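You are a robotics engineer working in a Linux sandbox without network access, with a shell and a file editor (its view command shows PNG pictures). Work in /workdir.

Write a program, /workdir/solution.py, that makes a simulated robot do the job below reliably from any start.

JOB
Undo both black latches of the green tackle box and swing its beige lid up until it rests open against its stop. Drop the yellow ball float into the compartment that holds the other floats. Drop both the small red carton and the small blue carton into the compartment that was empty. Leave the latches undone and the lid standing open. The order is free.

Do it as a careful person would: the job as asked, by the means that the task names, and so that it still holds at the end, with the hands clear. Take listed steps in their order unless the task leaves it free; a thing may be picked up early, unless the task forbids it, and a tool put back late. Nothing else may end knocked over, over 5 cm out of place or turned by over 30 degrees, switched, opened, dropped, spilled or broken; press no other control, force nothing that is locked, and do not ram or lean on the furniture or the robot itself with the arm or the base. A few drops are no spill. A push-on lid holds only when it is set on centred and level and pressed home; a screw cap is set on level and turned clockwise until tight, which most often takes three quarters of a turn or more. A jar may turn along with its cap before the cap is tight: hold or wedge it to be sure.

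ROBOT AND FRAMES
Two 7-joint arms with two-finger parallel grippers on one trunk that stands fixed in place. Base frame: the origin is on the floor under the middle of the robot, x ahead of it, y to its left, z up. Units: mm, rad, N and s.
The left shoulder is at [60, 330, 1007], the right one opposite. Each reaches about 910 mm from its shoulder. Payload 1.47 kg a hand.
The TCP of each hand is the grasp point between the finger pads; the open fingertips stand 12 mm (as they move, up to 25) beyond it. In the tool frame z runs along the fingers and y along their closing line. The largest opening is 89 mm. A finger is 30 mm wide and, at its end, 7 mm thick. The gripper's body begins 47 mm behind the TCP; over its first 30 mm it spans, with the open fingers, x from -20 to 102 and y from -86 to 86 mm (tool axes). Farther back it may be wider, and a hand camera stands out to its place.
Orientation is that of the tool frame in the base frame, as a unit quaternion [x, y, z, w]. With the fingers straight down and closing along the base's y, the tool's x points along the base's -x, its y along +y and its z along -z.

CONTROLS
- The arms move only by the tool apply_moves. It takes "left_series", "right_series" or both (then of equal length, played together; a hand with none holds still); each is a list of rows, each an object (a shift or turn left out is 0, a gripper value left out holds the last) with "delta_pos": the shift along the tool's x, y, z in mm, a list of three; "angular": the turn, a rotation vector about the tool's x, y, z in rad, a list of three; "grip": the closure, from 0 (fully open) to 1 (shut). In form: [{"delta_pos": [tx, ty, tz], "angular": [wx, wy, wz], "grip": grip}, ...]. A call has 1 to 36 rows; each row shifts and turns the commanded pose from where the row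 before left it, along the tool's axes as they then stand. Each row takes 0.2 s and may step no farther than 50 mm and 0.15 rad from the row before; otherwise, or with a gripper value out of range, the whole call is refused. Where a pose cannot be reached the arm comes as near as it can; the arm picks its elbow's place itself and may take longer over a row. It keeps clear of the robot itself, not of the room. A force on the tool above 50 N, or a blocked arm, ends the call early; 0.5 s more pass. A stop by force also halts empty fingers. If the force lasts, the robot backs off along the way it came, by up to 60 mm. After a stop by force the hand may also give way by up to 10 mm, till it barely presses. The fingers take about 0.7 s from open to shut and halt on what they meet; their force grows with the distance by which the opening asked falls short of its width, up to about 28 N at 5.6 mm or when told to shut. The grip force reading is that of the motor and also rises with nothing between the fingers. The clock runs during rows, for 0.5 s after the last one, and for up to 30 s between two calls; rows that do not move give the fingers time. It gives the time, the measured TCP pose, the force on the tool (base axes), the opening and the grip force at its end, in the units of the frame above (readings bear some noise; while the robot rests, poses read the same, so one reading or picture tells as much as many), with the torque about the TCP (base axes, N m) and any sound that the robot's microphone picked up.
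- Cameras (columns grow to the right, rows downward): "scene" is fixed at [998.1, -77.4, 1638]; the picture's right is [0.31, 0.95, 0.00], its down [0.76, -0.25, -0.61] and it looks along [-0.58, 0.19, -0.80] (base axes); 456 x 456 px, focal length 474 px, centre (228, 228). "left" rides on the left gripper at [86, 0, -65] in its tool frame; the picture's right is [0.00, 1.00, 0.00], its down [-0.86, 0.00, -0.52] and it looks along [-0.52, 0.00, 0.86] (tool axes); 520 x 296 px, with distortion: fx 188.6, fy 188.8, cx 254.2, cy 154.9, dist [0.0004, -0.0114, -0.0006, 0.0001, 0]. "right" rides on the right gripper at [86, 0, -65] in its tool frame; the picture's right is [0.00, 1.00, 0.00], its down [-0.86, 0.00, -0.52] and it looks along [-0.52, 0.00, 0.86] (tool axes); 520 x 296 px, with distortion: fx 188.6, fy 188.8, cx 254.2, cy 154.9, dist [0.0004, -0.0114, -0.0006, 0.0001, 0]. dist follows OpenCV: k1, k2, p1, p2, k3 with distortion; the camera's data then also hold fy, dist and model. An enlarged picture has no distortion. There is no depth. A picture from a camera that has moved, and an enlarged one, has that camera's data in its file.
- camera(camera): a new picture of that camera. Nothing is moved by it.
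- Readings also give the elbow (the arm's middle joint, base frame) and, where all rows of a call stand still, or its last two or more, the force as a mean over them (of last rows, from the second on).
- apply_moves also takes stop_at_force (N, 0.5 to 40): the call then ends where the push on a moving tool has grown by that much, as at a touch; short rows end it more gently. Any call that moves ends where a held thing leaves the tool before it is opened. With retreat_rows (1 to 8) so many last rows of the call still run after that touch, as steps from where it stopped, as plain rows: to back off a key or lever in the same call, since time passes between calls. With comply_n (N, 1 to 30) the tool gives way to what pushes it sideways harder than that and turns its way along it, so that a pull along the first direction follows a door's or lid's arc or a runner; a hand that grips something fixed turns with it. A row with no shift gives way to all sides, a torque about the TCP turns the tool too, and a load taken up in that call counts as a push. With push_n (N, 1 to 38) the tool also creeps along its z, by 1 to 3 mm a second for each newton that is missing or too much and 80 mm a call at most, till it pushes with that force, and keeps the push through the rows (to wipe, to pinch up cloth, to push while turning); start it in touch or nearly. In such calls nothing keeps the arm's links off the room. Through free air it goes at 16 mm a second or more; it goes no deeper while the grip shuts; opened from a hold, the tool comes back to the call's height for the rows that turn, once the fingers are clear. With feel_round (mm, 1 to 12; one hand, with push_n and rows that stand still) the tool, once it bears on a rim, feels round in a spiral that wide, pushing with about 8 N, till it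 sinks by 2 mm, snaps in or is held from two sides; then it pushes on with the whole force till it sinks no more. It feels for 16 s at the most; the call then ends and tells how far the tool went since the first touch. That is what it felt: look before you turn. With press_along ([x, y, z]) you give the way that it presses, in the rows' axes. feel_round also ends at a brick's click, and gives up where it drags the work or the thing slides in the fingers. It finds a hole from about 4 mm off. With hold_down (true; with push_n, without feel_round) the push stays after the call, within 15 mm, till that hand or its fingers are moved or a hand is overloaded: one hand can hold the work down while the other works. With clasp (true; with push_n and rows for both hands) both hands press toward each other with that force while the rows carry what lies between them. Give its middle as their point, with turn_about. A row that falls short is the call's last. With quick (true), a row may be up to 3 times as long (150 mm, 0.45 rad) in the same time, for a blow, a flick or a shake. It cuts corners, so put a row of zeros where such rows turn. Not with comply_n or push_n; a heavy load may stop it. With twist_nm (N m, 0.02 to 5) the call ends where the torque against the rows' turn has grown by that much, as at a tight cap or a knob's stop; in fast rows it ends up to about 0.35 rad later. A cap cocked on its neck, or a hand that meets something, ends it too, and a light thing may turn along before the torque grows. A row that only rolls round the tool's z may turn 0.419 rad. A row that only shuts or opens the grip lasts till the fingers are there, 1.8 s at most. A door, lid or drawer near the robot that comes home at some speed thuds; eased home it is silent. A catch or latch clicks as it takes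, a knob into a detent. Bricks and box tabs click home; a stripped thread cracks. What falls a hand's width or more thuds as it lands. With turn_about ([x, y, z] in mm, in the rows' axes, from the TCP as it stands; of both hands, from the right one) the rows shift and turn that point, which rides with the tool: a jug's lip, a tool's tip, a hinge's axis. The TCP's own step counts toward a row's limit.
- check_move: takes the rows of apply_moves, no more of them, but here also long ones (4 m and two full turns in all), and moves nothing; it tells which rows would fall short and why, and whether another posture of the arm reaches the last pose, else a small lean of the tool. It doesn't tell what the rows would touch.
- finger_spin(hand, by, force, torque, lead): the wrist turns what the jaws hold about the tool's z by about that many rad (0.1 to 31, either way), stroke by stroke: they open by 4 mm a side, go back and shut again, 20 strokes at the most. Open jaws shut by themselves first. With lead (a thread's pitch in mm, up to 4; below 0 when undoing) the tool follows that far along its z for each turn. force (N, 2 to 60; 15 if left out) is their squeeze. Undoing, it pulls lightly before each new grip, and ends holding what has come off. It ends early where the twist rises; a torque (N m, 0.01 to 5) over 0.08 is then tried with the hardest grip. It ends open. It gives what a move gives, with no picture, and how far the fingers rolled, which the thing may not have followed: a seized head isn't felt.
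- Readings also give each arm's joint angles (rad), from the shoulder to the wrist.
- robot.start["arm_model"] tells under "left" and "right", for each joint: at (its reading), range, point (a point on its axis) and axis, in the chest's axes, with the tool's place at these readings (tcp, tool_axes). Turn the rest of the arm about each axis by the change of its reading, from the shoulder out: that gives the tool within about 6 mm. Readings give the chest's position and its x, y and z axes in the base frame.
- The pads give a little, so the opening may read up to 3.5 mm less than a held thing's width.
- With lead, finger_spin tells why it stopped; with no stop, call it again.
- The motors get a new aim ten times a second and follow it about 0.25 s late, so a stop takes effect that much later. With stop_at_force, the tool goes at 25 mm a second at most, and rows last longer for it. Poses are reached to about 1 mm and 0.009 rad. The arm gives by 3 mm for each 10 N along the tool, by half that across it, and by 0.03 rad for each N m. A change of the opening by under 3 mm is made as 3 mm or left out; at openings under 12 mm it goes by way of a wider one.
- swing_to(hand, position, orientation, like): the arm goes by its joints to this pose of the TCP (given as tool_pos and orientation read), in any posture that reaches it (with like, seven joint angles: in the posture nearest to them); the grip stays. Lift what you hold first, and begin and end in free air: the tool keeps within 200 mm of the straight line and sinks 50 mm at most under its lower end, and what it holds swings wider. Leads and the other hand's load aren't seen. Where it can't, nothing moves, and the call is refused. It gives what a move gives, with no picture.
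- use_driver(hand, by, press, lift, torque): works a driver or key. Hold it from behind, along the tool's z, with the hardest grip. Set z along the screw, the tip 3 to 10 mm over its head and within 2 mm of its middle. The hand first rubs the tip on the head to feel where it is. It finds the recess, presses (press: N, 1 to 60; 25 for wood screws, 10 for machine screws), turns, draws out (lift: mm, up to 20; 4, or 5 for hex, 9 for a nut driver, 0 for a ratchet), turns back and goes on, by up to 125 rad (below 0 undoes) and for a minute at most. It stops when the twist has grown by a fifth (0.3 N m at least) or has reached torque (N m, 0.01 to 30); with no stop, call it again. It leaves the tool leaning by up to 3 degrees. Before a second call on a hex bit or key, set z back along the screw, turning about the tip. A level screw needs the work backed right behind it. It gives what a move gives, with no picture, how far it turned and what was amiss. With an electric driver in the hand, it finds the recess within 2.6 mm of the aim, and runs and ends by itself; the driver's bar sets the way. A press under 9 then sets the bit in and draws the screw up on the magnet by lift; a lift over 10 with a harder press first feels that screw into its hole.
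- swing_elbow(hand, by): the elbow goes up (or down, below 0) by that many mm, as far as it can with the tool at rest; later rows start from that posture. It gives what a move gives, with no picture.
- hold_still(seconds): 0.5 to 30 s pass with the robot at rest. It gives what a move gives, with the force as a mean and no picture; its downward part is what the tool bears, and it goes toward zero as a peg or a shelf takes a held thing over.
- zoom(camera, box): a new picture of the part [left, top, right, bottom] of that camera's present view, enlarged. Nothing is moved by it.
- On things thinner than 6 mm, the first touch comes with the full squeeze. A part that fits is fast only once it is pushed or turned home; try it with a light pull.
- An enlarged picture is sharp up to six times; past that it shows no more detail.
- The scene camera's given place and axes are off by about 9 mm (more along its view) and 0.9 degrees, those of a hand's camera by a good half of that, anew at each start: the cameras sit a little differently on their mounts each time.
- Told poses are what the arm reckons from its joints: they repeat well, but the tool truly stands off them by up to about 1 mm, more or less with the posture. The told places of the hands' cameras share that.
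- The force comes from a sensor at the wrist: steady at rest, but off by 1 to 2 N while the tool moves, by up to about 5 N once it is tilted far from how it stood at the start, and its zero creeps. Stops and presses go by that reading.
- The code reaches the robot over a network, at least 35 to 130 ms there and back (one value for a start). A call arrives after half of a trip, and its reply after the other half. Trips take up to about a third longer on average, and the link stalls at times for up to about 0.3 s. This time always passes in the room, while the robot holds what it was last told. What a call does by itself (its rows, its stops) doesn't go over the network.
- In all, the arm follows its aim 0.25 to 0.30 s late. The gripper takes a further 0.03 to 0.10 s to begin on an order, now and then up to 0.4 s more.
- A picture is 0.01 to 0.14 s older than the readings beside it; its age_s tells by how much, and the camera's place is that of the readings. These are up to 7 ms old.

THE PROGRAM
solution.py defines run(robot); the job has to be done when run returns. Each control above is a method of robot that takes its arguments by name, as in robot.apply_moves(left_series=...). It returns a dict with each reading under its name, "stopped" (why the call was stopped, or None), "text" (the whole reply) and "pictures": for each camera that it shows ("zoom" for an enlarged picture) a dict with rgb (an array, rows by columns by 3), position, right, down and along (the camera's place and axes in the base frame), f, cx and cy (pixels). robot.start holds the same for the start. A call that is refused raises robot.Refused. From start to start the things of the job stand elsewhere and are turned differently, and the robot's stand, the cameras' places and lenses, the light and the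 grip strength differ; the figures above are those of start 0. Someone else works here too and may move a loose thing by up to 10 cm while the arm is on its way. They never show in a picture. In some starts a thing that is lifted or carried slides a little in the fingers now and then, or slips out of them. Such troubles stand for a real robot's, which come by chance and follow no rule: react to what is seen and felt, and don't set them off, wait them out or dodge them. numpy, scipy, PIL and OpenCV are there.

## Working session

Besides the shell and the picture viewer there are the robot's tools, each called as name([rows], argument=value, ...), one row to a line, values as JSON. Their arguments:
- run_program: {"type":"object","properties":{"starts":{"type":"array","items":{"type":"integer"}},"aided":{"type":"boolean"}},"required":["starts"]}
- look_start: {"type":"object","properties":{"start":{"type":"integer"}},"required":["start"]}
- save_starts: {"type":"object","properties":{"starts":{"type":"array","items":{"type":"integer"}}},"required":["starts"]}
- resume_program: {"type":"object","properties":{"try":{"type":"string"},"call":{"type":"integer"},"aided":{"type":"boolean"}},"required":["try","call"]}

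Start 0 reads:
time_s: 0.0
left_tool_pos: [349.1, 177.3, 1213.4]
left_orientation: [0.0, 1.0, 0.0, 0.0]
left_wrist_force: [0.0, 0.0, 0.0]
left_moment: [0.0, 0.0, 0.0]
left_gripper_width: 88.7
left_grip_force: 0.1
left_joint angles: [1.307, -0.478, -0.522, 1.688, -0.243, 1.868, -2.377]
left_elbow: [61.1, 427.9, 1288.1]
right_tool_pos: [356.2, -163.2, 1179.9]
right_orientation: [0.0, 1.0, 0.0, 0.0]
right_wrist_force: [0.0, 0.0, 0.0]
right_moment: [0.0, 0.0, 0.0]
right_gripper_width: 88.7
right_grip_force: 0.0
right_joint angles: [1.225, -0.464, -0.482, 1.801, -0.213, 1.754, -2.393]
right_elbow: [52.9, -423.0, 1290.1]
chest position: [-0.1, -0.1, 1007.0]
chest axes: [[1.0, -0.0002, 0.0], [0.0002, 1.0, 0.0], [0.0, 0.0, 1.0]]
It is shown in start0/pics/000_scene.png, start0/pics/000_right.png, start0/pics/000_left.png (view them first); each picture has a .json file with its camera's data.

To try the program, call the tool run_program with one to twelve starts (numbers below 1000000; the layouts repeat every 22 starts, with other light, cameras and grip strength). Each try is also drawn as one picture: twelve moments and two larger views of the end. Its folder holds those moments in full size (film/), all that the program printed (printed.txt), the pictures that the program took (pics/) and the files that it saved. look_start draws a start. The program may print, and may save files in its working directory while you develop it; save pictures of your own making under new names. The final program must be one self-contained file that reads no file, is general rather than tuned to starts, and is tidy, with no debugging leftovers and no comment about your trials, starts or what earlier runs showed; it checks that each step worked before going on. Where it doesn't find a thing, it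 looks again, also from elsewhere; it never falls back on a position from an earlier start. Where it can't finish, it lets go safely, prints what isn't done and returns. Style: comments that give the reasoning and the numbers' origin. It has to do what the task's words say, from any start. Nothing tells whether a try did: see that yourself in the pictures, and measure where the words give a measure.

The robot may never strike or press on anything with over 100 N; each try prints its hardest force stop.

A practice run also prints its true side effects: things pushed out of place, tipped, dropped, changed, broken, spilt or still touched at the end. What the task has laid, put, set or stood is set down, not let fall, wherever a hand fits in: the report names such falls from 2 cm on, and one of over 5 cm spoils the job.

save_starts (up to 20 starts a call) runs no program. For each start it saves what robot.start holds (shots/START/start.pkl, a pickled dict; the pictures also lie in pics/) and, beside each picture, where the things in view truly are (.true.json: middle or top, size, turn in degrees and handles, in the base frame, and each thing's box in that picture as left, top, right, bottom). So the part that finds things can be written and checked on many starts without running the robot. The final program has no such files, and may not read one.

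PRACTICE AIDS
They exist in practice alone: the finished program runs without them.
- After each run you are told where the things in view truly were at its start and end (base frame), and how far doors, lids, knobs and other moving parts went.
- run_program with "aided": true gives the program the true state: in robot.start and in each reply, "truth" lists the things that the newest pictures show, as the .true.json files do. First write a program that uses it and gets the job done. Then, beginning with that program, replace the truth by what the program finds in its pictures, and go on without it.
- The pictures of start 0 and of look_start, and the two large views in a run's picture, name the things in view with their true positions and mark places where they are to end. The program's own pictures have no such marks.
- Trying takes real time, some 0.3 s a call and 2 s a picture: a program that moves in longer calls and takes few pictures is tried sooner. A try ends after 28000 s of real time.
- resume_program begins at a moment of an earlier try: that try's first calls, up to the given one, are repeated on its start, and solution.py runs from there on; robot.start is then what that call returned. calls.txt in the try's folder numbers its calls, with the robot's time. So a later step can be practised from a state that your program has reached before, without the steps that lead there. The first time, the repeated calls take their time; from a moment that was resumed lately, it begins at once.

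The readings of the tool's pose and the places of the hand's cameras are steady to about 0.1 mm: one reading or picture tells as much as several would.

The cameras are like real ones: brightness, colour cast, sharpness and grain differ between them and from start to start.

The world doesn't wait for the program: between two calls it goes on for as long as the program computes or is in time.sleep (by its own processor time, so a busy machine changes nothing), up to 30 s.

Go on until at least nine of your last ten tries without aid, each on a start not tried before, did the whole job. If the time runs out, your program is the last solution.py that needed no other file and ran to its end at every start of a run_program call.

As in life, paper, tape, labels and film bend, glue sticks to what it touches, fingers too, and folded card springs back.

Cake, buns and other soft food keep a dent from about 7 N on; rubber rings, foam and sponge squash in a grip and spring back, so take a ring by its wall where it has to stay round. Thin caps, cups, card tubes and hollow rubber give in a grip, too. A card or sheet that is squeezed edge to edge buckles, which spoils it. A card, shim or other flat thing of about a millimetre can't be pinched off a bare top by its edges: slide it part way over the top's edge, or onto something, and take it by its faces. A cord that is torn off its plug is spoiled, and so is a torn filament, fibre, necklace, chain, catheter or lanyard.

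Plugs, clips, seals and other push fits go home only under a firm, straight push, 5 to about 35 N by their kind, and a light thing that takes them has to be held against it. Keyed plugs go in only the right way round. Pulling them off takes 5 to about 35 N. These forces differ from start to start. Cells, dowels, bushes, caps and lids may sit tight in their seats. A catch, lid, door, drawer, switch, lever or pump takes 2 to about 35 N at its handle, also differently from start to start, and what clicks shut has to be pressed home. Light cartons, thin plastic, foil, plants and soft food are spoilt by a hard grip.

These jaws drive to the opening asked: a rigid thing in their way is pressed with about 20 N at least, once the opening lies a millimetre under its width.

```bash
cd /workdir; ls -laR . | head -50; cat start0/pics/*.json; nproc; free -g; python3 -c "import cv2, numpy, scipy; print(cv2.__version__, numpy.__version__, scipy.__version__)"
```

```text
.:
total 16
drwxr-xr-x  4 agent agent 4096 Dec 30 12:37 .
drwxr-xr-x 22 root  root  4096 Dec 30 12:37 ..
drwxr-xr-x  2 agent agent 4096 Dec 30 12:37 pics
drwxr-xr-x  3 agent agent 4096 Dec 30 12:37 start0

./pics:
total 8
drwxr-xr-x 2 agent agent 4096 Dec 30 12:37 .
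drwxr-xr-x 4 agent agent 4096 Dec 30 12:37 ..

./start0:
total 12
drwxr-xr-x 3 agent agent 4096 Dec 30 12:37 .
drwxr-xr-x 4 agent agent 4096 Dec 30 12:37 ..
drwxr-xr-x 2 agent agent 4096 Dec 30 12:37 pics

./start0/pics:
total 664
drwxr-xr-x 2 agent agent   4096 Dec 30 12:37 .
drwxr-xr-x 3 agent agent   4096 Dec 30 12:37 ..
-rw-r--r-- 1 agent agent    272 Jan  1  1970 000_left.json
-rw-r--r-- 1 agent agent 178591 Jan  1  1970 000_left.png
-rw-r--r-- 1 agent agent    275 Jan  1  1970 000_right.json
-rw-r--r-- 1 agent agent 187633 Jan  1  1970 000_right.png
-rw-r--r-- 1 agent agent    194 Jan  1  1970 000_scene.json
-rw-r--r-- 1 agent agent 289348 Jan  1  1970 000_scene.png
{"position": [263.0, 175.9, 1278.6], "right": [0.0001, 1.0, 0.0002], "down": [0.8556, -0.0001, 0.5177], "along": [0.5177, 0.0001, -0.8556], "f": 188.6, "cx": 254.2, "cy": 154.9, "fy": 188.8, "dist": [0.0004, -0.0114, -0.0006, 0.0001, 0], "model": "radial", "age_s": 0.054}{"position": [270.9, -163.6, 1244.3], "right": [-0.0002, 1.0, -0.0003], "down": [0.8551, 0.0003, 0.5184], "along": [0.5184, -0.0002, -0.8551], "f": 188.6, "cx": 254.2, "cy": 154.9, "fy": 188.8, "dist": [0.0004, -0.0114, -0.0006, 0.0001, 0], "model": "radial", "age_s": 0.026}{"position": [998.1, -77.4, 1638.0], "right": [0.3087, 0.9512, 0.0], "down": [0.7571, -0.2457, -0.6053], "along": [-0.5758, 0.1868, -0.796], "f": 473.7, "cx": 228.0, "cy": 228.0, "age_s": 0.052}2
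               total        used        free      shared  buff/cache   available
Mem:               3           0           3           0           0           3
Swap:              0           0           0
4.12.0 2.3.5 1.16.1
```

View /workdir/start0/pics/000_scene.png

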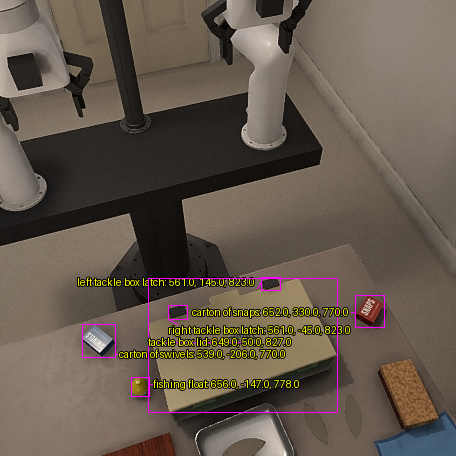

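View /workdir/start0/pics/000_right.png

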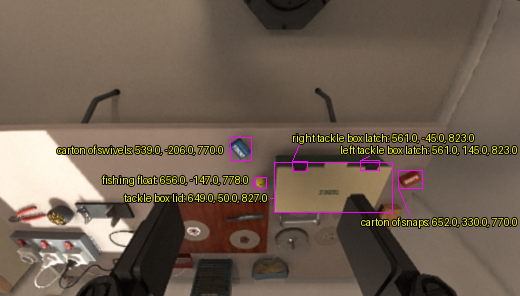

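View /workdir/start0/pics/000_left.png

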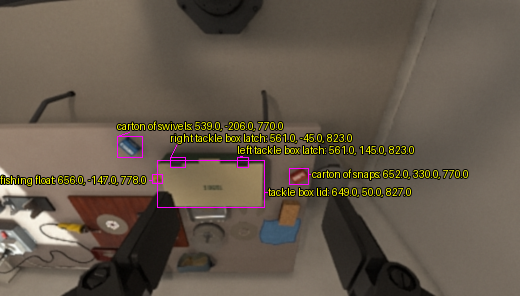

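save_starts(starts=[0,1,2,3,4,5,6,7,8,9,10,11,12,13,14,15,16,17,18,19])

```text
shots/0: start.pkl, pics/000_scene.true.json, pics/000_right.true.json, pics/000_left.true.json
shots/1: start.pkl, pics/000_scene.true.json, pics/000_right.true.json, pics/000_left.true.json
shots/2: start.pkl, pics/000_scene.true.json, pics/000_right.true.json, pics/000_left.true.json
shots/3: start.pkl, pics/000_scene.true.json, pics/000_right.true.json, pics/000_left.true.json
shots/4: start.pkl, pics/000_scene.true.json, pics/000_right.true.json, pics/000_left.true.json
shots/5: start.pkl, pics/000_scene.true.json, pics/000_right.true.json, pics/000_left.true.json
shots/6: start.pkl, pics/000_scene.true.json, pics/000_right.true.json, pics/000_left.true.json
shots/7: start.pkl, pics/000_scene.true.json, pics/000_right.true.json, pics/000_left.true.json
shots/8: start.pkl, pics/000_scene.true.json, pics/000_right.true.json, pics/000_left.true.json
shots/9: start.pkl, pics/000_scene.true.json, pics/000_right.true.json, pics/000_left.true.json
shots/10: start.pkl, pics/000_scene.true.json, pics/000_right.true.json, pics/000_left.true.json
shots/11: start.pkl, pics/000_scene.true.json, pics/000_right.true.json, pics/000_left.true.json
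shots/12: start.pkl, pics/000_scene.true.json, pics/000_right.true.json, pics/000_left.true.json
shots/13: start.pkl, pics/000_scene.true.json, pics/000_right.true.json, pics/000_left.true.json
shots/14: start.pkl, pics/000_scene.true.json, pics/000_right.true.json, pics/000_left.true.json
shots/15: start.pkl, pics/000_scene.true.json, pics/000_right.true.json, pics/000_left.true.json
shots/16: start.pkl, pics/000_scene.true.json, pics/000_right.true.json, pics/000_left.true.json
shots/17: start.pkl, pics/000_scene.true.json, pics/000_right.true.json, pics/000_left.true.json
shots/18: start.pkl, pics/000_scene.true.json, pics/000_right.true.json, pics/000_left.true.json
shots/19: start.pkl, pics/000_scene.true.json, pics/000_right.true.json, pics/000_left.true.json
```

save_starts(starts=[20,21])

```text
shots/20: start.pkl, pics/000_scene.true.json, pics/000_right.true.json, pics/000_left.true.json
shots/21: start.pkl, pics/000_scene.true.json, pics/000_right.true.json, pics/000_left.true.json
```

```bash
cd /workdir; ls -R shots/0; cat shots/0/pics/000_scene.true.json; echo; python3 -c "
import pickle
d=pickle.load(open('shots/0/start.pkl','rb'))
for k,v in d.items():
    if k=='pictures':
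        for c,p in v.items(): print(c,{a:(b if a!='rgb' else b.shape) for a,b in p.items()})
    else: print(k,repr(v))
"
```

```text
shots/0:
pics
start.pkl

shots/0/pics:
000_left.json
000_left.png
000_left.true.json
000_right.json
000_right.png
000_right.true.json
000_scene.json
000_scene.png
000_scene.true.json
{"time_s": 0.0, "things": [{"name": "left tackle box latch", "centre": [561.0, 145.0, 823.0], "handles": [[555.0, 145.0, 833.0]], "moves": "turns", "axis": [0.0, -1.0, 0.0], "pivot": [561.0, 145.0, 803.0], "now": -0.0, "shut_open": [0.0, 80.0], "box": [261, 277, 280, 290]}, {"name": "right tackle box latch", "centre": [561.0, -45.0, 823.0], "handles": [[555.0, -45.0, 833.0]], "moves": "turns", "axis": [0.0, -1.0, 0.0], "pivot": [561.0, -45.0, 803.0], "now": -0.0, "shut_open": [0.0, 80.0], "box": [168, 305, 187, 319]}, {"name": "tackle box lid", "centre": [649.0, 50.0, 827.0], "handles": [[554.0, 50.0, 827.0]], "moves": "turns", "axis": [0.0, 1.0, 0.0], "pivot": [737.0, 50.0, 822.0], "now": -0.0, "shut_open": [0.0, 104.0], "box": [148, 278, 337, 412]}, {"name": "fishing float", "centre": [656.0, -147.0, 778.0], "size": [32.0, 30.0, 37.0], "yaw": -161.0, "tilt": 0, "foot_top_z": [760.0, 797.0], "box": [131, 377, 149, 396]}, {"name": "carton of swivels", "centre": [539.0, -206.0, 770.0], "size": [52.0, 36.0, 20.0], "yaw": -145.0, "tilt": 0, "foot_top_z": [760.0, 780.0], "box": [82, 324, 115, 357]}, {"name": "carton of snaps", "centre": [652.0, 330.0, 770.0], "size": [52.0, 36.0, 20.0], "yaw": 127.0, "tilt": 0, "foot_top_z": [760.0, 780.0], "box": [355, 295, 384, 327]}]}
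stopped None
text 'time_s: 0.0\nleft_tool_pos: [349.1, 177.3, 1213.4]\nleft_orientation: [0.0, 1.0, 0.0, 0.0]\nleft_wrist_force: [0.0, 0.0, 0.0]\nleft_moment: [0.0, 0.0, 0.0]\nleft_gripper_width: 88.7\nleft_grip_force: 0.1\nleft_joint angles: [1.307, -0.478, -0.522, 1.688, -0.243, 1.868, -2.377]\nleft_elbow: [61.1, 427.9, 1288.1]\nright_tool_pos: [356.2, -163.2, 1179.9]\nright_orientation: [0.0, 1.0, 0.0, 0.0]\nright_wrist_force: [0.0, 0.0, 0.0]\nright_moment: [0.0, 0.0, 0.0]\nright_gripper_width: 88.7\nright_grip_force: 0.0\nright_joint angles: [1.225, -0.464, -0.482, 1.801, -0.213, 1.754, -2.393]\nright_elbow: [52.9, -423.0, 1290.1]\nchest position: [-0.1, -0.1, 1007.0]\nchest axes: [[1.0, -0.0002, 0.0], [0.0002, 1.0, 0.0], [0.0, 0.0, 1.0]]'
time_s 0.0
left_tool_pos [349.1, 177.3, 1213.4]
left_orientation [0.0, 1.0, 0.0, 0.0]
left_wrist_force [0.0, 0.0, 0.0]
left_moment [0.0, 0.0, 0.0]
left_gripper_width 88.7
left_grip_force 0.1
left_joint angles [1.307, -0.478, -0.522, 1.688, -0.243, 1.868, -2.377]
left_elbow [61.1, 427.9, 1288.1]
right_tool_pos [356.2, -163.2, 1179.9]
right_orientation [0.0, 1.0, 0.0, 0.0]
right_wrist_force [0.0, 0.0, 0.0]
right_moment [0.0, 0.0, 0.0]
right_gripper_width 88.7
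right_grip_force 0.0
right_joint angles [1.225, -0.464, -0.482, 1.801, -0.213, 1.754, -2.393]
right_elbow [52.9, -423.0, 1290.1]
chest position [-0.1, -0.1, 1007.0]
chest axes [[1.0, -0.0002, 0.0], [0.0002, 1.0, 0.0], [0.0, 0.0, 1.0]]
scene {'position': array([ 998.1,  -77.4, 1638. ]), 'right': array([0.3087, 0.9512, 0.    ]), 'down': array([ 0.7571, -0.2457, -0.6053]), 'along': array([-0.5758,  0.1868, -0.796 ]), 'f': 473.7, 'cx': 228.0, 'cy': 228.0, 'age_s': 0.052, 'rgb': (456, 456, 3)}
right {'position': array([ 270.9, -163.6, 1244.3]), 'right': array([-2.e-04,  1.e+00, -3.e-04]), 'down': array([8.551e-01, 3.000e-04, 5.184e-01]), 'along': array([ 5.184e-01, -2.000e-04, -8.551e-01]), 'f': 188.6, 'cx': 254.2, 'cy': 154.9, 'fy': 188.8, 'dist': array([ 0.0004, -0.0114, -0.0006,  0.0001,  0.    ]), 'model': 'radial', 'age_s': 0.026, 'rgb': (296, 520, 3)}
left {'position': array([ 263. ,  175.9, 1278.6]), 'right': array([1.e-04, 1.e+00, 2.e-04]), 'down': array([ 8.556e-01, -1.000e-04,  5.177e-01]), 'along': array([ 5.177e-01,  1.000e-04, -8.556e-01]), 'f': 188.6, 'cx': 254.2, 'cy': 154.9, 'fy': 188.8, 'dist': array([ 0.0004, -0.0114, -0.0006,  0.0001,  0.    ]), 'model': 'radial', 'age_s': 0.054, 'rgb': (296, 520, 3)}
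arm_model {'left': {'at': [1.30778, -0.47735, -0.52185, 1.68773, -0.24173, 1.8675, -2.37784], 'range': [[-3.05433, 3.05433], [-2.02458, 2.05949], [-3.05433, 3.05433], [-0.05236, 3.15905], [-3.05433, 3.05433], [-1.65806, 3.10669], [-3.05433, 3.05433]], 'point': [[60.0, 330.0, 0.0], [60.0, 330.0, 0.0], [25.0, 460.0, 260.2], [60.8, 427.8, 281.2], [294.3, 229.8, 453.1], [294.3, 229.8, 453.1], [349.2, 177.2, 356.1]], 'axis': [[0.0, 0.0, -1.0], [0.9656, 0.26, 0.0], [0.1195, -0.4436, -0.8882], [0.722, 0.6529, -0.229], [-0.6908, 0.6615, -0.2919], [0.6917, 0.7222, 0.0], [0.0004, -0.0004, 1.0]], 'slides': [False, False, False, False, False, False, False], 'tcp': [349.1, 177.3, 206.3], 'tool_axes': [[-1.0, 0.0001, 0.0004], [0.0001, 1.0, 0.0004], [-0.0004, 0.0004, -1.0]]}, 'right': {'at': [1.22574, -0.46408, -0.48241, 1.80083, -0.2131, 1.75406, -2.39302], 'range': [[-3.05433, 3.05433], [-2.02458, 2.05949], [-3.05433, 3.05433], [-0.05236, 3.15905], [-3.05433, 3.05433], [-1.65806, 3.10669], [-3.05433, 3.05433]], 'point': [[60.0, -330.0, 0.0], [60.0, -330.0, 0.0], [15.6, -453.4, 262.0], [52.6, -422.5, 282.8], [300.4, -214.8, 419.7], [300.4, -214.8, 419.7], [356.1, -163.1, 322.7]], 'axis': [[0.0, 0.0, 1.0], [-0.9411, 0.3382, 0.0], [-0.1514, -0.4213, 0.8942], [-0.6934, 0.69, 0.2077], [0.7205, 0.6691, 0.1823], [-0.6805, 0.7328, -0.0002], [0.0002, -0.0002, -1.0]], 'slides': [False, False, False, False, False, False, False], 'tcp': [356.1, -163.1, 172.9], 'tool_axes': [[-1.0, 0.0002, -0.0002], [0.0002, 1.0, -0.0002], [0.0002, -0.0002, -1.0]]}}
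```

```bash
cd /workdir; cat > lst.py <<'E'
import json,pickle,numpy as np
for s in range(22):
    th={}
    for c in('scene','left','right'):
        for t in json.load(open(f'shots/{s}/pics/000_{c}.true.json'))['things']: th.setdefault(t['name'],t)
    d=pickle.load(open(f'shots/{s}/start.pkl','rb'))
    print(s,'chest',d['chest position'],d['chest axes'][0],'L',d['left_tool_pos'],'R',d['right_tool_pos'],'cam',d['pictures']['scene']['position'],d['pictures']['scene']['f'])
    for n,t in th.items():
        print('   ',n,t['centre'],*[t[k] for k in('handles','axis','pivot','shut_open','size','yaw','foot_top_z') if k in t])
E
python3 lst.py
python3 -c "
from PIL import Image
W=Image.new('RGB',(456*4,456*3))
for k in range(2):
  W=Image.new('RGB',(456*4,456*3))
  for i in range(12):
    s=k*12+i
    if s<22: W.paste(Image.open(f'shots/{s}/pics/000_scene.png'),(i%4*456,i//4*456))
  W.save(f'm{k}.png')
"
```

```text
0 chest [-0.1, -0.1, 1007.0] [1.0, -0.0002, 0.0] L [349.1, 177.3, 1213.4] R [356.2, -163.2, 1179.9] cam [ 998.1  -77.4 1638. ] 473.7
    left tackle box latch [561.0, 145.0, 823.0] [[555.0, 145.0, 833.0]] [0.0, -1.0, 0.0] [561.0, 145.0, 803.0] [0.0, 80.0]
    right tackle box latch [561.0, -45.0, 823.0] [[555.0, -45.0, 833.0]] [0.0, -1.0, 0.0] [561.0, -45.0, 803.0] [0.0, 80.0]
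    tackle box lid [649.0, 50.0, 827.0] [[554.0, 50.0, 827.0]] [0.0, 1.0, 0.0] [737.0, 50.0, 822.0] [0.0, 104.0]
    fishing float [656.0, -147.0, 778.0] [32.0, 30.0, 37.0] -161.0 [760.0, 797.0]
    carton of swivels [539.0, -206.0, 770.0] [52.0, 36.0, 20.0] -145.0 [760.0, 780.0]
    carton of snaps [652.0, 330.0, 770.0] [52.0, 36.0, 20.0] 127.0 [760.0, 780.0]
1 chest [0.0, -0.1, 1007.1] [1.0, -0.0002, 0.0] L [364.3, 143.7, 1234.6] R [353.7, -168.0, 1150.3] cam [1016.6  398.3 1614.3] 500.3
    left tackle box latch [561.0, 145.0, 823.0] [[555.0, 145.0, 833.0]] [0.0, -1.0, 0.0] [561.0, 145.0, 803.0] [0.0, 80.0]
    right tackle box latch [561.0, -45.0, 823.0] [[555.0, -45.0, 833.0]] [0.0, -1.0, 0.0] [561.0, -45.0, 803.0] [0.0, 80.0]
    tackle box lid [649.0, 50.0, 827.0] [[554.0, 50.0, 827.0]] [0.0, 1.0, 0.0] [737.0, 50.0, 822.0] [0.0, 104.0]
    fishing float [637.0, -254.0, 778.0] [32.0, 30.0, 37.0] 63.0 [760.0, 797.0]
    carton of swivels [515.0, -472.0, 770.0] [52.0, 36.0, 20.0] 158.0 [760.0, 780.0]
    carton of snaps [651.0, 314.0, 770.0] [52.0, 36.0, 20.0] 162.0 [760.0, 780.0]
2 chest [-0.1, -0.0, 1007.0] [1.0, -0.0002, 0.0] L [368.5, 130.7, 1201.2] R [360.4, -151.7, 1196.7] cam [1027.7  -25.1 1675.8] 468.6
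    left tackle box latch [561.0, 145.0, 823.0] [[555.0, 145.0, 833.0]] [0.0, -1.0, 0.0] [561.0, 145.0, 803.0] [0.0, 80.0]
    right tackle box latch [561.0, -45.0, 823.0] [[555.0, -45.0, 833.0]] [0.0, -1.0, 0.0] [561.0, -45.0, 803.0] [0.0, 80.0]
    tackle box lid [649.0, 50.0, 827.0] [[554.0, 50.0, 827.0]] [0.0, 1.0, 0.0] [737.0, 50.0, 822.0] [0.0, 104.0]
    fishing float [704.0, -279.0, 778.0] [32.0, 30.0, 37.0] -114.0 [760.0, 797.0]
    carton of swivels [501.0, -407.0, 770.0] [52.0, 36.0, 20.0] 56.0 [760.0, 780.0]
    carton of snaps [639.0, 248.0, 770.0] [52.0, 36.0, 20.0] 31.0 [760.0, 780.0]
3 chest [0.0, -0.0, 1006.8] [1.0, -0.0002, 0.0] L [345.6, 183.8, 1211.5] R [354.6, -165.6, 1226.7] cam [ 950.7  174.5 1603.5] 466.4
    left tackle box latch [561.0, 145.0, 823.0] [[555.0, 145.0, 833.0]] [0.0, -1.0, 0.0] [561.0, 145.0, 803.0] [0.0, 80.0]
    right tackle box latch [561.0, -45.0, 823.0] [[555.0, -45.0, 833.0]] [0.0, -1.0, 0.0] [561.0, -45.0, 803.0] [0.0, 80.0]
    tackle box lid [649.0, 50.0, 827.0] [[554.0, 50.0, 827.0]] [0.0, 1.0, 0.0] [737.0, 50.0, 822.0] [0.0, 104.0]
    fishing float [524.0, -117.0, 778.0] [32.0, 30.0, 37.0] 65.0 [760.0, 797.0]
    carton of swivels [518.0, -210.0, 770.0] [52.0, 36.0, 20.0] 115.0 [760.0, 780.0]
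    carton of snaps [508.0, 211.0, 770.0] [52.0, 36.0, 20.0] 146.0 [760.0, 780.0]
4 chest [0.0, 0.1, 1007.0] [1.0, -0.0002, 0.0] L [365.3, 139.4, 1199.3] R [364.0, -144.1, 1195.4] cam [1017.9  227.1 1671.4] 447.6
    left tackle box latch [561.0, 195.0, 823.0] [[555.0, 195.0, 833.0]] [0.0, -1.0, 0.0] [561.0, 195.0, 803.0] [0.0, 80.0]
    right tackle box latch [561.0, 5.0, 823.0] [[555.0, 5.0, 833.0]] [0.0, -1.0, 0.0] [561.0, 5.0, 803.0] [0.0, 80.0]
    tackle box lid [649.0, 100.0, 827.0] [[554.0, 100.0, 827.0]] [0.0, 1.0, 0.0] [737.0, 100.0, 822.0] [0.0, 104.0]
    fishing float [548.0, -362.0, 778.0] [32.0, 30.0, 37.0] -136.0 [760.0, 797.0]
    carton of swivels [579.0, -447.0, 770.0] [52.0, 36.0, 20.0] 170.0 [760.0, 780.0]
    carton of snaps [609.0, 318.0, 770.0] [52.0, 36.0, 20.0] -6.0 [760.0, 780.0]
5 chest [0.1, 0.0, 1006.9] [1.0, 0.0, 0.0] L [358.0, 159.2, 1225.2] R [373.4, -117.0, 1239.2] cam [ 563.6 -522.7 1652.6] 487.8
    left tackle box latch [561.0, 195.0, 823.0] [[555.0, 195.0, 833.0]] [0.0, -1.0, 0.0] [561.0, 195.0, 803.0] [0.0, 80.0]
    right tackle box latch [561.0, 5.0, 823.0] [[555.0, 5.0, 833.0]] [0.0, -1.0, 0.0] [561.0, 5.0, 803.0] [0.0, 80.0]
    tackle box lid [649.0, 100.0, 827.0] [[554.0, 100.0, 827.0]] [0.0, 1.0, 0.0] [737.0, 100.0, 822.0] [0.0, 104.0]
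    fishing float [519.0, -265.0, 778.0] [32.0, 30.0, 37.0] -127.0 [760.0, 797.0]
    carton of swivels [683.0, -183.0, 770.0] [52.0, 36.0, 20.0] -128.0 [760.0, 780.0]
    carton of snaps [682.0, 403.0, 770.0] [52.0, 36.0, 20.0] 14.0 [760.0, 780.0]
6 chest [-0.0, 0.1, 1007.0] [1.0, -0.0002, 0.0] L [339.8, 195.5, 1165.9] R [366.2, -137.4, 1155.4] cam [1104.2 -445.7 1395.6] 500.0
    left tackle box latch [561.0, 145.0, 823.0] [[555.0, 145.0, 833.0]] [0.0, -1.0, 0.0] [561.0, 145.0, 803.0] [0.0, 80.0]
    right tackle box latch [561.0, -45.0, 823.0] [[555.0, -45.0, 833.0]] [0.0, -1.0, 0.0] [561.0, -45.0, 803.0] [0.0, 80.0]
    tackle box lid [649.0, 50.0, 827.0] [[554.0, 50.0, 827.0]] [0.0, 1.0, 0.0] [737.0, 50.0, 822.0] [0.0, 104.0]
    fishing float [653.0, -150.0, 778.0] [32.0, 30.0, 37.0] -31.0 [760.0, 797.0]
    carton of swivels [516.0, -303.0, 770.0] [52.0, 36.0, 20.0] -146.0 [760.0, 780.0]
    carton of snaps [690.0, 333.0, 770.0] [52.0, 36.0, 20.0] -112.0 [760.0, 780.0]
7 chest [0.0, 0.0, 1007.3] [1.0, -0.0002, 0.0] L [350.0, 175.6, 1167.6] R [359.6, -154.3, 1162.0] cam [1087.2 -622.7 1469. ] 463.6
    left tackle box latch [561.0, 145.0, 823.0] [[555.0, 145.0, 833.0]] [0.0, -1.0, 0.0] [561.0, 145.0, 803.0] [0.0, 80.0]
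    right tackle box latch [561.0, -45.0, 823.0] [[555.0, -45.0, 833.0]] [0.0, -1.0, 0.0] [561.0, -45.0, 803.0] [0.0, 80.0]
    tackle box lid [649.0, 50.0, 827.0] [[554.0, 50.0, 827.0]] [0.0, 1.0, 0.0] [737.0, 50.0, 822.0] [0.0, 104.0]
    fishing float [711.0, -298.0, 778.0] [32.0, 30.0, 37.0] 127.0 [760.0, 797.0]
    carton of swivels [505.0, -473.0, 770.0] [52.0, 36.0, 20.0] -35.0 [760.0, 780.0]
    carton of snaps [718.0, 316.0, 770.0] [52.0, 36.0, 20.0] 63.0 [760.0, 780.0]
8 chest [-0.0, -0.0, 1007.0] [1.0, -0.0002, 0.0] L [361.8, 149.3, 1206.1] R [351.7, -171.7, 1154.9] cam [1137.   -97.4 1672.4] 409.8
    left tackle box latch [561.0, 145.0, 823.0] [[555.0, 145.0, 833.0]] [0.0, -1.0, 0.0] [561.0, 145.0, 803.0] [0.0, 80.0]
    right tackle box latch [561.0, -45.0, 823.0] [[555.0, -45.0, 833.0]] [0.0, -1.0, 0.0] [561.0, -45.0, 803.0] [0.0, 80.0]
    tackle box lid [649.0, 50.0, 827.0] [[554.0, 50.0, 827.0]] [0.0, 1.0, 0.0] [737.0, 50.0, 822.0] [0.0, 104.0]
    fishing float [657.0, -166.0, 778.0] [32.0, 30.0, 37.0] -91.0 [760.0, 797.0]
    carton of swivels [615.0, -438.0, 770.0] [52.0, 36.0, 20.0] -110.0 [760.0, 780.0]
    carton of snaps [627.0, 344.0, 770.0] [52.0, 36.0, 20.0] 40.0 [760.0, 780.0]
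9 chest [-0.2, -0.1, 1006.9] [1.0, -0.0002, 0.0] L [354.1, 167.1, 1235.6] R [342.5, -190.1, 1209.5] cam [ 289.   627.7 1599.3] 548.1
    left tackle box latch [511.0, 95.0, 823.0] [[505.0, 95.0, 833.0]] [0.0, -1.0, 0.0] [511.0, 95.0, 803.0] [0.0, 80.0]
    right tackle box latch [511.0, -95.0, 823.0] [[505.0, -95.0, 833.0]] [0.0, -1.0, 0.0] [511.0, -95.0, 803.0] [0.0, 80.0]
    tackle box lid [599.0, 0.0, 827.0] [[504.0, 0.0, 827.0]] [0.0, 1.0, 0.0] [687.0, 0.0, 822.0] [0.0, 104.0]
    fishing float [479.0, -222.0, 778.0] [32.0, 30.0, 37.0] 28.0 [760.0, 797.0]
    carton of swivels [653.0, -244.0, 770.0] [52.0, 36.0, 20.0] 53.0 [760.0, 780.0]
    carton of snaps [634.0, 295.0, 770.0] [52.0, 36.0, 20.0] -123.0 [760.0, 780.0]
10 chest [0.1, 0.0, 1007.0] [1.0, -0.0002, 0.0] L [355.1, 164.2, 1231.1] R [357.4, -159.0, 1213.9] cam [ 933.3 -453.6 1642.9] 452.0
    left tackle box latch [511.0, 95.0, 823.0] [[505.0, 95.0, 833.0]] [0.0, -1.0, 0.0] [511.0, 95.0, 803.0] [0.0, 80.0]
    right tackle box latch [511.0, -95.0, 823.0] [[505.0, -95.0, 833.0]] [0.0, -1.0, 0.0] [511.0, -95.0, 803.0] [0.0, 80.0]
    tackle box lid [599.0, 0.0, 827.0] [[504.0, 0.0, 827.0]] [0.0, 1.0, 0.0] [687.0, 0.0, 822.0] [0.0, 104.0]
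    fishing float [557.0, -430.0, 778.0] [32.0, 30.0, 37.0] 146.0 [760.0, 797.0]
    carton of swivels [467.0, -120.0, 770.0] [52.0, 36.0, 20.0] -140.0 [760.0, 780.0]
    carton of snaps [536.0, 270.0, 770.0] [52.0, 36.0, 20.0] 129.0 [760.0, 780.0]
11 chest [-0.0, 0.1, 1007.0] [1.0, 0.0, 0.0] L [372.9, 120.5, 1197.0] R [366.4, -139.6, 1245.0] cam [ 177.6 -732.1 1443.9] 546.7
    left tackle box latch [561.0, 145.0, 823.0] [[555.0, 145.0, 833.0]] [0.0, -1.0, 0.0] [561.0, 145.0, 803.0] [0.0, 80.0]
    right tackle box latch [561.0, -45.0, 823.0] [[555.0, -45.0, 833.0]] [0.0, -1.0, 0.0] [561.0, -45.0, 803.0] [0.0, 80.0]
    tackle box lid [649.0, 50.0, 827.0] [[554.0, 50.0, 827.0]] [0.0, 1.0, 0.0] [737.0, 50.0, 822.0] [0.0, 104.0]
    fishing float [583.0, -272.0, 778.0] [32.0, 30.0, 37.0] -92.0 [760.0, 797.0]
    carton of swivels [502.0, -399.0, 770.0] [52.0, 36.0, 20.0] -68.0 [760.0, 780.0]
    carton of snaps [501.0, 132.0, 770.0] [52.0, 36.0, 20.0] 129.0 [760.0, 780.0]
12 chest [-0.1, -0.1, 1006.8] [1.0, -0.0002, 0.0] L [352.9, 169.7, 1158.3] R [351.9, -171.2, 1175.4] cam [1136.1  190.7 1522.6] 467.5
    left tackle box latch [561.0, 145.0, 823.0] [[555.0, 145.0, 833.0]] [0.0, -1.0, 0.0] [561.0, 145.0, 803.0] [0.0, 80.0]
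    right tackle box latch [561.0, -45.0, 823.0] [[555.0, -45.0, 833.0]] [0.0, -1.0, 0.0] [561.0, -45.0, 803.0] [0.0, 80.0]
    tackle box lid [649.0, 50.0, 827.0] [[554.0, 50.0, 827.0]] [0.0, 1.0, 0.0] [737.0, 50.0, 822.0] [0.0, 104.0]
    fishing float [519.0, -392.0, 778.0] [32.0, 30.0, 37.0] 78.0 [760.0, 797.0]
    carton of swivels [541.0, -285.0, 770.0] [52.0, 36.0, 20.0] -94.0 [760.0, 780.0]
    carton of snaps [694.0, 272.0, 770.0] [52.0, 36.0, 20.0] -129.0 [760.0, 780.0]
13 chest [0.1, 0.1, 1006.9] [1.0, 0.0, 0.0] L [350.5, 174.6, 1240.4] R [365.6, -138.8, 1188.1] cam [ 281.5 -787.8 1515.1] 504.9
    left tackle box latch [561.0, 145.0, 823.0] [[555.0, 145.0, 833.0]] [0.0, -1.0, 0.0] [561.0, 145.0, 803.0] [0.0, 80.0]
    right tackle box latch [561.0, -45.0, 823.0] [[555.0, -45.0, 833.0]] [0.0, -1.0, 0.0] [561.0, -45.0, 803.0] [0.0, 80.0]
    tackle box lid [649.0, 50.0, 827.0] [[554.0, 50.0, 827.0]] [0.0, 1.0, 0.0] [737.0, 50.0, 822.0] [0.0, 104.0]
    fishing float [521.0, -52.0, 778.0] [32.0, 30.0, 37.0] -91.0 [760.0, 797.0]
    carton of swivels [601.0, -440.0, 770.0] [52.0, 36.0, 20.0] -136.0 [760.0, 780.0]
    carton of snaps [638.0, 326.0, 770.0] [52.0, 36.0, 20.0] -24.0 [760.0, 780.0]
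14 chest [-0.1, -0.1, 1007.1] [1.0, -0.0002, 0.0] L [342.5, 189.3, 1190.8] R [361.3, -149.8, 1235.3] cam [ 993.1 -558.2 1538.5] 376.2
    left tackle box latch [561.0, 195.0, 823.0] [[555.0, 195.0, 833.0]] [0.0, -1.0, 0.0] [561.0, 195.0, 803.0] [0.0, 80.0]
    right tackle box latch [561.0, 5.0, 823.0] [[555.0, 5.0, 833.0]] [0.0, -1.0, 0.0] [561.0, 5.0, 803.0] [0.0, 80.0]
    tackle box lid [649.0, 100.0, 827.0] [[554.0, 100.0, 827.0]] [0.0, 1.0, 0.0] [737.0, 100.0, 822.0] [0.0, 104.0]
    fishing float [504.0, -366.0, 778.0] [32.0, 30.0, 37.0] -131.0 [760.0, 797.0]
    carton of swivels [681.0, -264.0, 770.0] [52.0, 36.0, 20.0] 175.0 [760.0, 780.0]
    carton of snaps [698.0, 399.0, 770.0] [52.0, 36.0, 20.0] -124.0 [760.0, 780.0]
15 chest [0.0, 0.0, 1007.1] [1.0, 0.0, 0.0] L [349.1, 177.2, 1234.1] R [369.5, -130.2, 1144.2] cam [1140.7 -308.3 1569.5] 486.9
    left tackle box latch [561.0, 145.0, 823.0] [[555.0, 145.0, 833.0]] [0.0, -1.0, 0.0] [561.0, 145.0, 803.0] [0.0, 80.0]
    right tackle box latch [561.0, -45.0, 823.0] [[555.0, -45.0, 833.0]] [0.0, -1.0, 0.0] [561.0, -45.0, 803.0] [0.0, 80.0]
    tackle box lid [649.0, 50.0, 827.0] [[554.0, 50.0, 827.0]] [0.0, 1.0, 0.0] [737.0, 50.0, 822.0] [0.0, 104.0]
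    fishing float [545.0, -140.0, 778.0] [32.0, 30.0, 37.0] -141.0 [760.0, 797.0]
    carton of swivels [512.0, -394.0, 770.0] [52.0, 36.0, 20.0] 164.0 [760.0, 780.0]
    carton of snaps [549.0, 334.0, 770.0] [52.0, 36.0, 20.0] 80.0 [760.0, 780.0]
16 chest [0.2, 0.1, 1007.1] [1.0, -0.0002, 0.0] L [382.2, 84.2, 1229.1] R [353.1, -170.8, 1244.5] cam [1125.3  153.8 1607.4] 409.1
    left tackle box latch [561.0, 95.0, 823.0] [[555.0, 95.0, 833.0]] [0.0, -1.0, 0.0] [561.0, 95.0, 803.0] [0.0, 80.0]
    right tackle box latch [561.0, -95.0, 823.0] [[555.0, -95.0, 833.0]] [0.0, -1.0, 0.0] [561.0, -95.0, 803.0] [0.0, 80.0]
    tackle box lid [649.0, 0.0, 827.0] [[554.0, 0.0, 827.0]] [0.0, 1.0, 0.0] [737.0, 0.0, 822.0] [0.0, 104.0]
    fishing float [673.0, -476.0, 778.0] [32.0, 30.0, 37.0] 114.0 [760.0, 797.0]
    carton of swivels [561.0, -439.0, 770.0] [52.0, 36.0, 20.0] 49.0 [760.0, 780.0]
    carton of snaps [660.0, 213.0, 770.0] [52.0, 36.0, 20.0] -128.0 [760.0, 780.0]
17 chest [-0.1, -0.2, 1007.1] [1.0, 0.0, 0.0] L [334.4, 203.6, 1233.5] R [373.2, -119.0, 1145.9] cam [1041.7  431.4 1563.3] 480.7
    left tackle box latch [561.0, 195.0, 823.0] [[555.0, 195.0, 833.0]] [0.0, -1.0, 0.0] [561.0, 195.0, 803.0] [0.0, 80.0]
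    right tackle box latch [561.0, 5.0, 823.0] [[555.0, 5.0, 833.0]] [0.0, -1.0, 0.0] [561.0, 5.0, 803.0] [0.0, 80.0]
    tackle box lid [649.0, 100.0, 827.0] [[554.0, 100.0, 827.0]] [0.0, 1.0, 0.0] [737.0, 100.0, 822.0] [0.0, 104.0]
    fishing float [546.0, -150.0, 778.0] [32.0, 30.0, 37.0] -3.0 [760.0, 797.0]
    carton of swivels [557.0, -438.0, 770.0] [52.0, 36.0, 20.0] 99.0 [760.0, 780.0]
    carton of snaps [718.0, 297.0, 770.0] [52.0, 36.0, 20.0] 14.0 [760.0, 780.0]
18 chest [0.1, -0.1, 1007.0] [1.0, -0.0002, 0.0] L [365.7, 142.1, 1191.1] R [354.9, -165.7, 1159.2] cam [1145.2  358.1 1464.1] 490.7
    left tackle box latch [561.0, 95.0, 823.0] [[555.0, 95.0, 833.0]] [0.0, -1.0, 0.0] [561.0, 95.0, 803.0] [0.0, 80.0]
    right tackle box latch [561.0, -95.0, 823.0] [[555.0, -95.0, 833.0]] [0.0, -1.0, 0.0] [561.0, -95.0, 803.0] [0.0, 80.0]
    tackle box lid [649.0, 0.0, 827.0] [[554.0, 0.0, 827.0]] [0.0, 1.0, 0.0] [737.0, 0.0, 822.0] [0.0, 104.0]
    fishing float [552.0, -299.0, 778.0] [32.0, 30.0, 37.0] 35.0 [760.0, 797.0]
    carton of swivels [539.0, -431.0, 770.0] [52.0, 36.0, 20.0] 105.0 [760.0, 780.0]
    carton of snaps [718.0, 275.0, 770.0] [52.0, 36.0, 20.0] 87.0 [760.0, 780.0]
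19 chest [0.0, -0.1, 1007.0] [1.0, -0.0002, 0.0] L [326.9, 215.4, 1198.4] R [372.1, -122.0, 1199.4] cam [ 992.7 -527.8 1571.9] 395.7
    left tackle box latch [561.0, 195.0, 823.0] [[555.0, 195.0, 833.0]] [0.0, -1.0, 0.0] [561.0, 195.0, 803.0] [0.0, 80.0]
    right tackle box latch [561.0, 5.0, 823.0] [[555.0, 5.0, 833.0]] [0.0, -1.0, 0.0] [561.0, 5.0, 803.0] [0.0, 80.0]
    tackle box lid [649.0, 100.0, 827.0] [[554.0, 100.0, 827.0]] [0.0, 1.0, 0.0] [737.0, 100.0, 822.0] [0.0, 104.0]
    fishing float [552.0, -109.0, 778.0] [32.0, 30.0, 37.0] -103.0 [760.0, 797.0]
    carton of swivels [691.0, -358.0, 770.0] [52.0, 36.0, 20.0] 33.0 [760.0, 780.0]
    carton of snaps [691.0, 380.0, 770.0] [52.0, 36.0, 20.0] 103.0 [760.0, 780.0]
20 chest [0.0, 0.1, 1007.2] [1.0, -0.0002, 0.0] L [363.9, 145.0, 1219.6] R [356.9, -161.3, 1209.6] cam [1124.1 -104.4 1539.8] 482.8
    left tackle box latch [561.0, 95.0, 823.0] [[555.0, 95.0, 833.0]] [0.0, -1.0, 0.0] [561.0, 95.0, 803.0] [0.0, 80.0]
    right tackle box latch [561.0, -95.0, 823.0] [[555.0, -95.0, 833.0]] [0.0, -1.0, 0.0] [561.0, -95.0, 803.0] [0.0, 80.0]
    tackle box lid [649.0, 0.0, 827.0] [[554.0, 0.0, 827.0]] [0.0, 1.0, 0.0] [737.0, 0.0, 822.0] [0.0, 104.0]
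    fishing float [512.0, -324.0, 778.0] [32.0, 30.0, 37.0] 111.0 [760.0, 797.0]
    carton of swivels [571.0, -354.0, 770.0] [52.0, 36.0, 20.0] 1.0 [760.0, 780.0]
    carton of snaps [619.0, 222.0, 770.0] [52.0, 36.0, 20.0] 66.0 [760.0, 780.0]
21 chest [0.0, 0.1, 1006.9] [1.0, 0.0, 0.0] L [374.1, 115.3, 1231.9] R [372.5, -120.5, 1182.9] cam [1026.7 -256.9 1595.5] 482.9
    left tackle box latch [561.0, 145.0, 823.0] [[555.0, 145.0, 833.0]] [0.0, -1.0, 0.0] [561.0, 145.0, 803.0] [0.0, 80.0]
    right tackle box latch [561.0, -45.0, 823.0] [[555.0, -45.0, 833.0]] [0.0, -1.0, 0.0] [561.0, -45.0, 803.0] [0.0, 80.0]
    tackle box lid [649.0, 50.0, 827.0] [[554.0, 50.0, 827.0]] [0.0, 1.0, 0.0] [737.0, 50.0, 822.0] [0.0, 104.0]
    fishing float [569.0, -290.0, 778.0] [32.0, 30.0, 37.0] 144.0 [760.0, 797.0]
    carton of swivels [596.0, -356.0, 770.0] [52.0, 36.0, 20.0] 135.0 [760.0, 780.0]
    carton of snaps [506.0, 124.0, 770.0] [52.0, 36.0, 20.0] -93.0 [760.0, 780.0]
```

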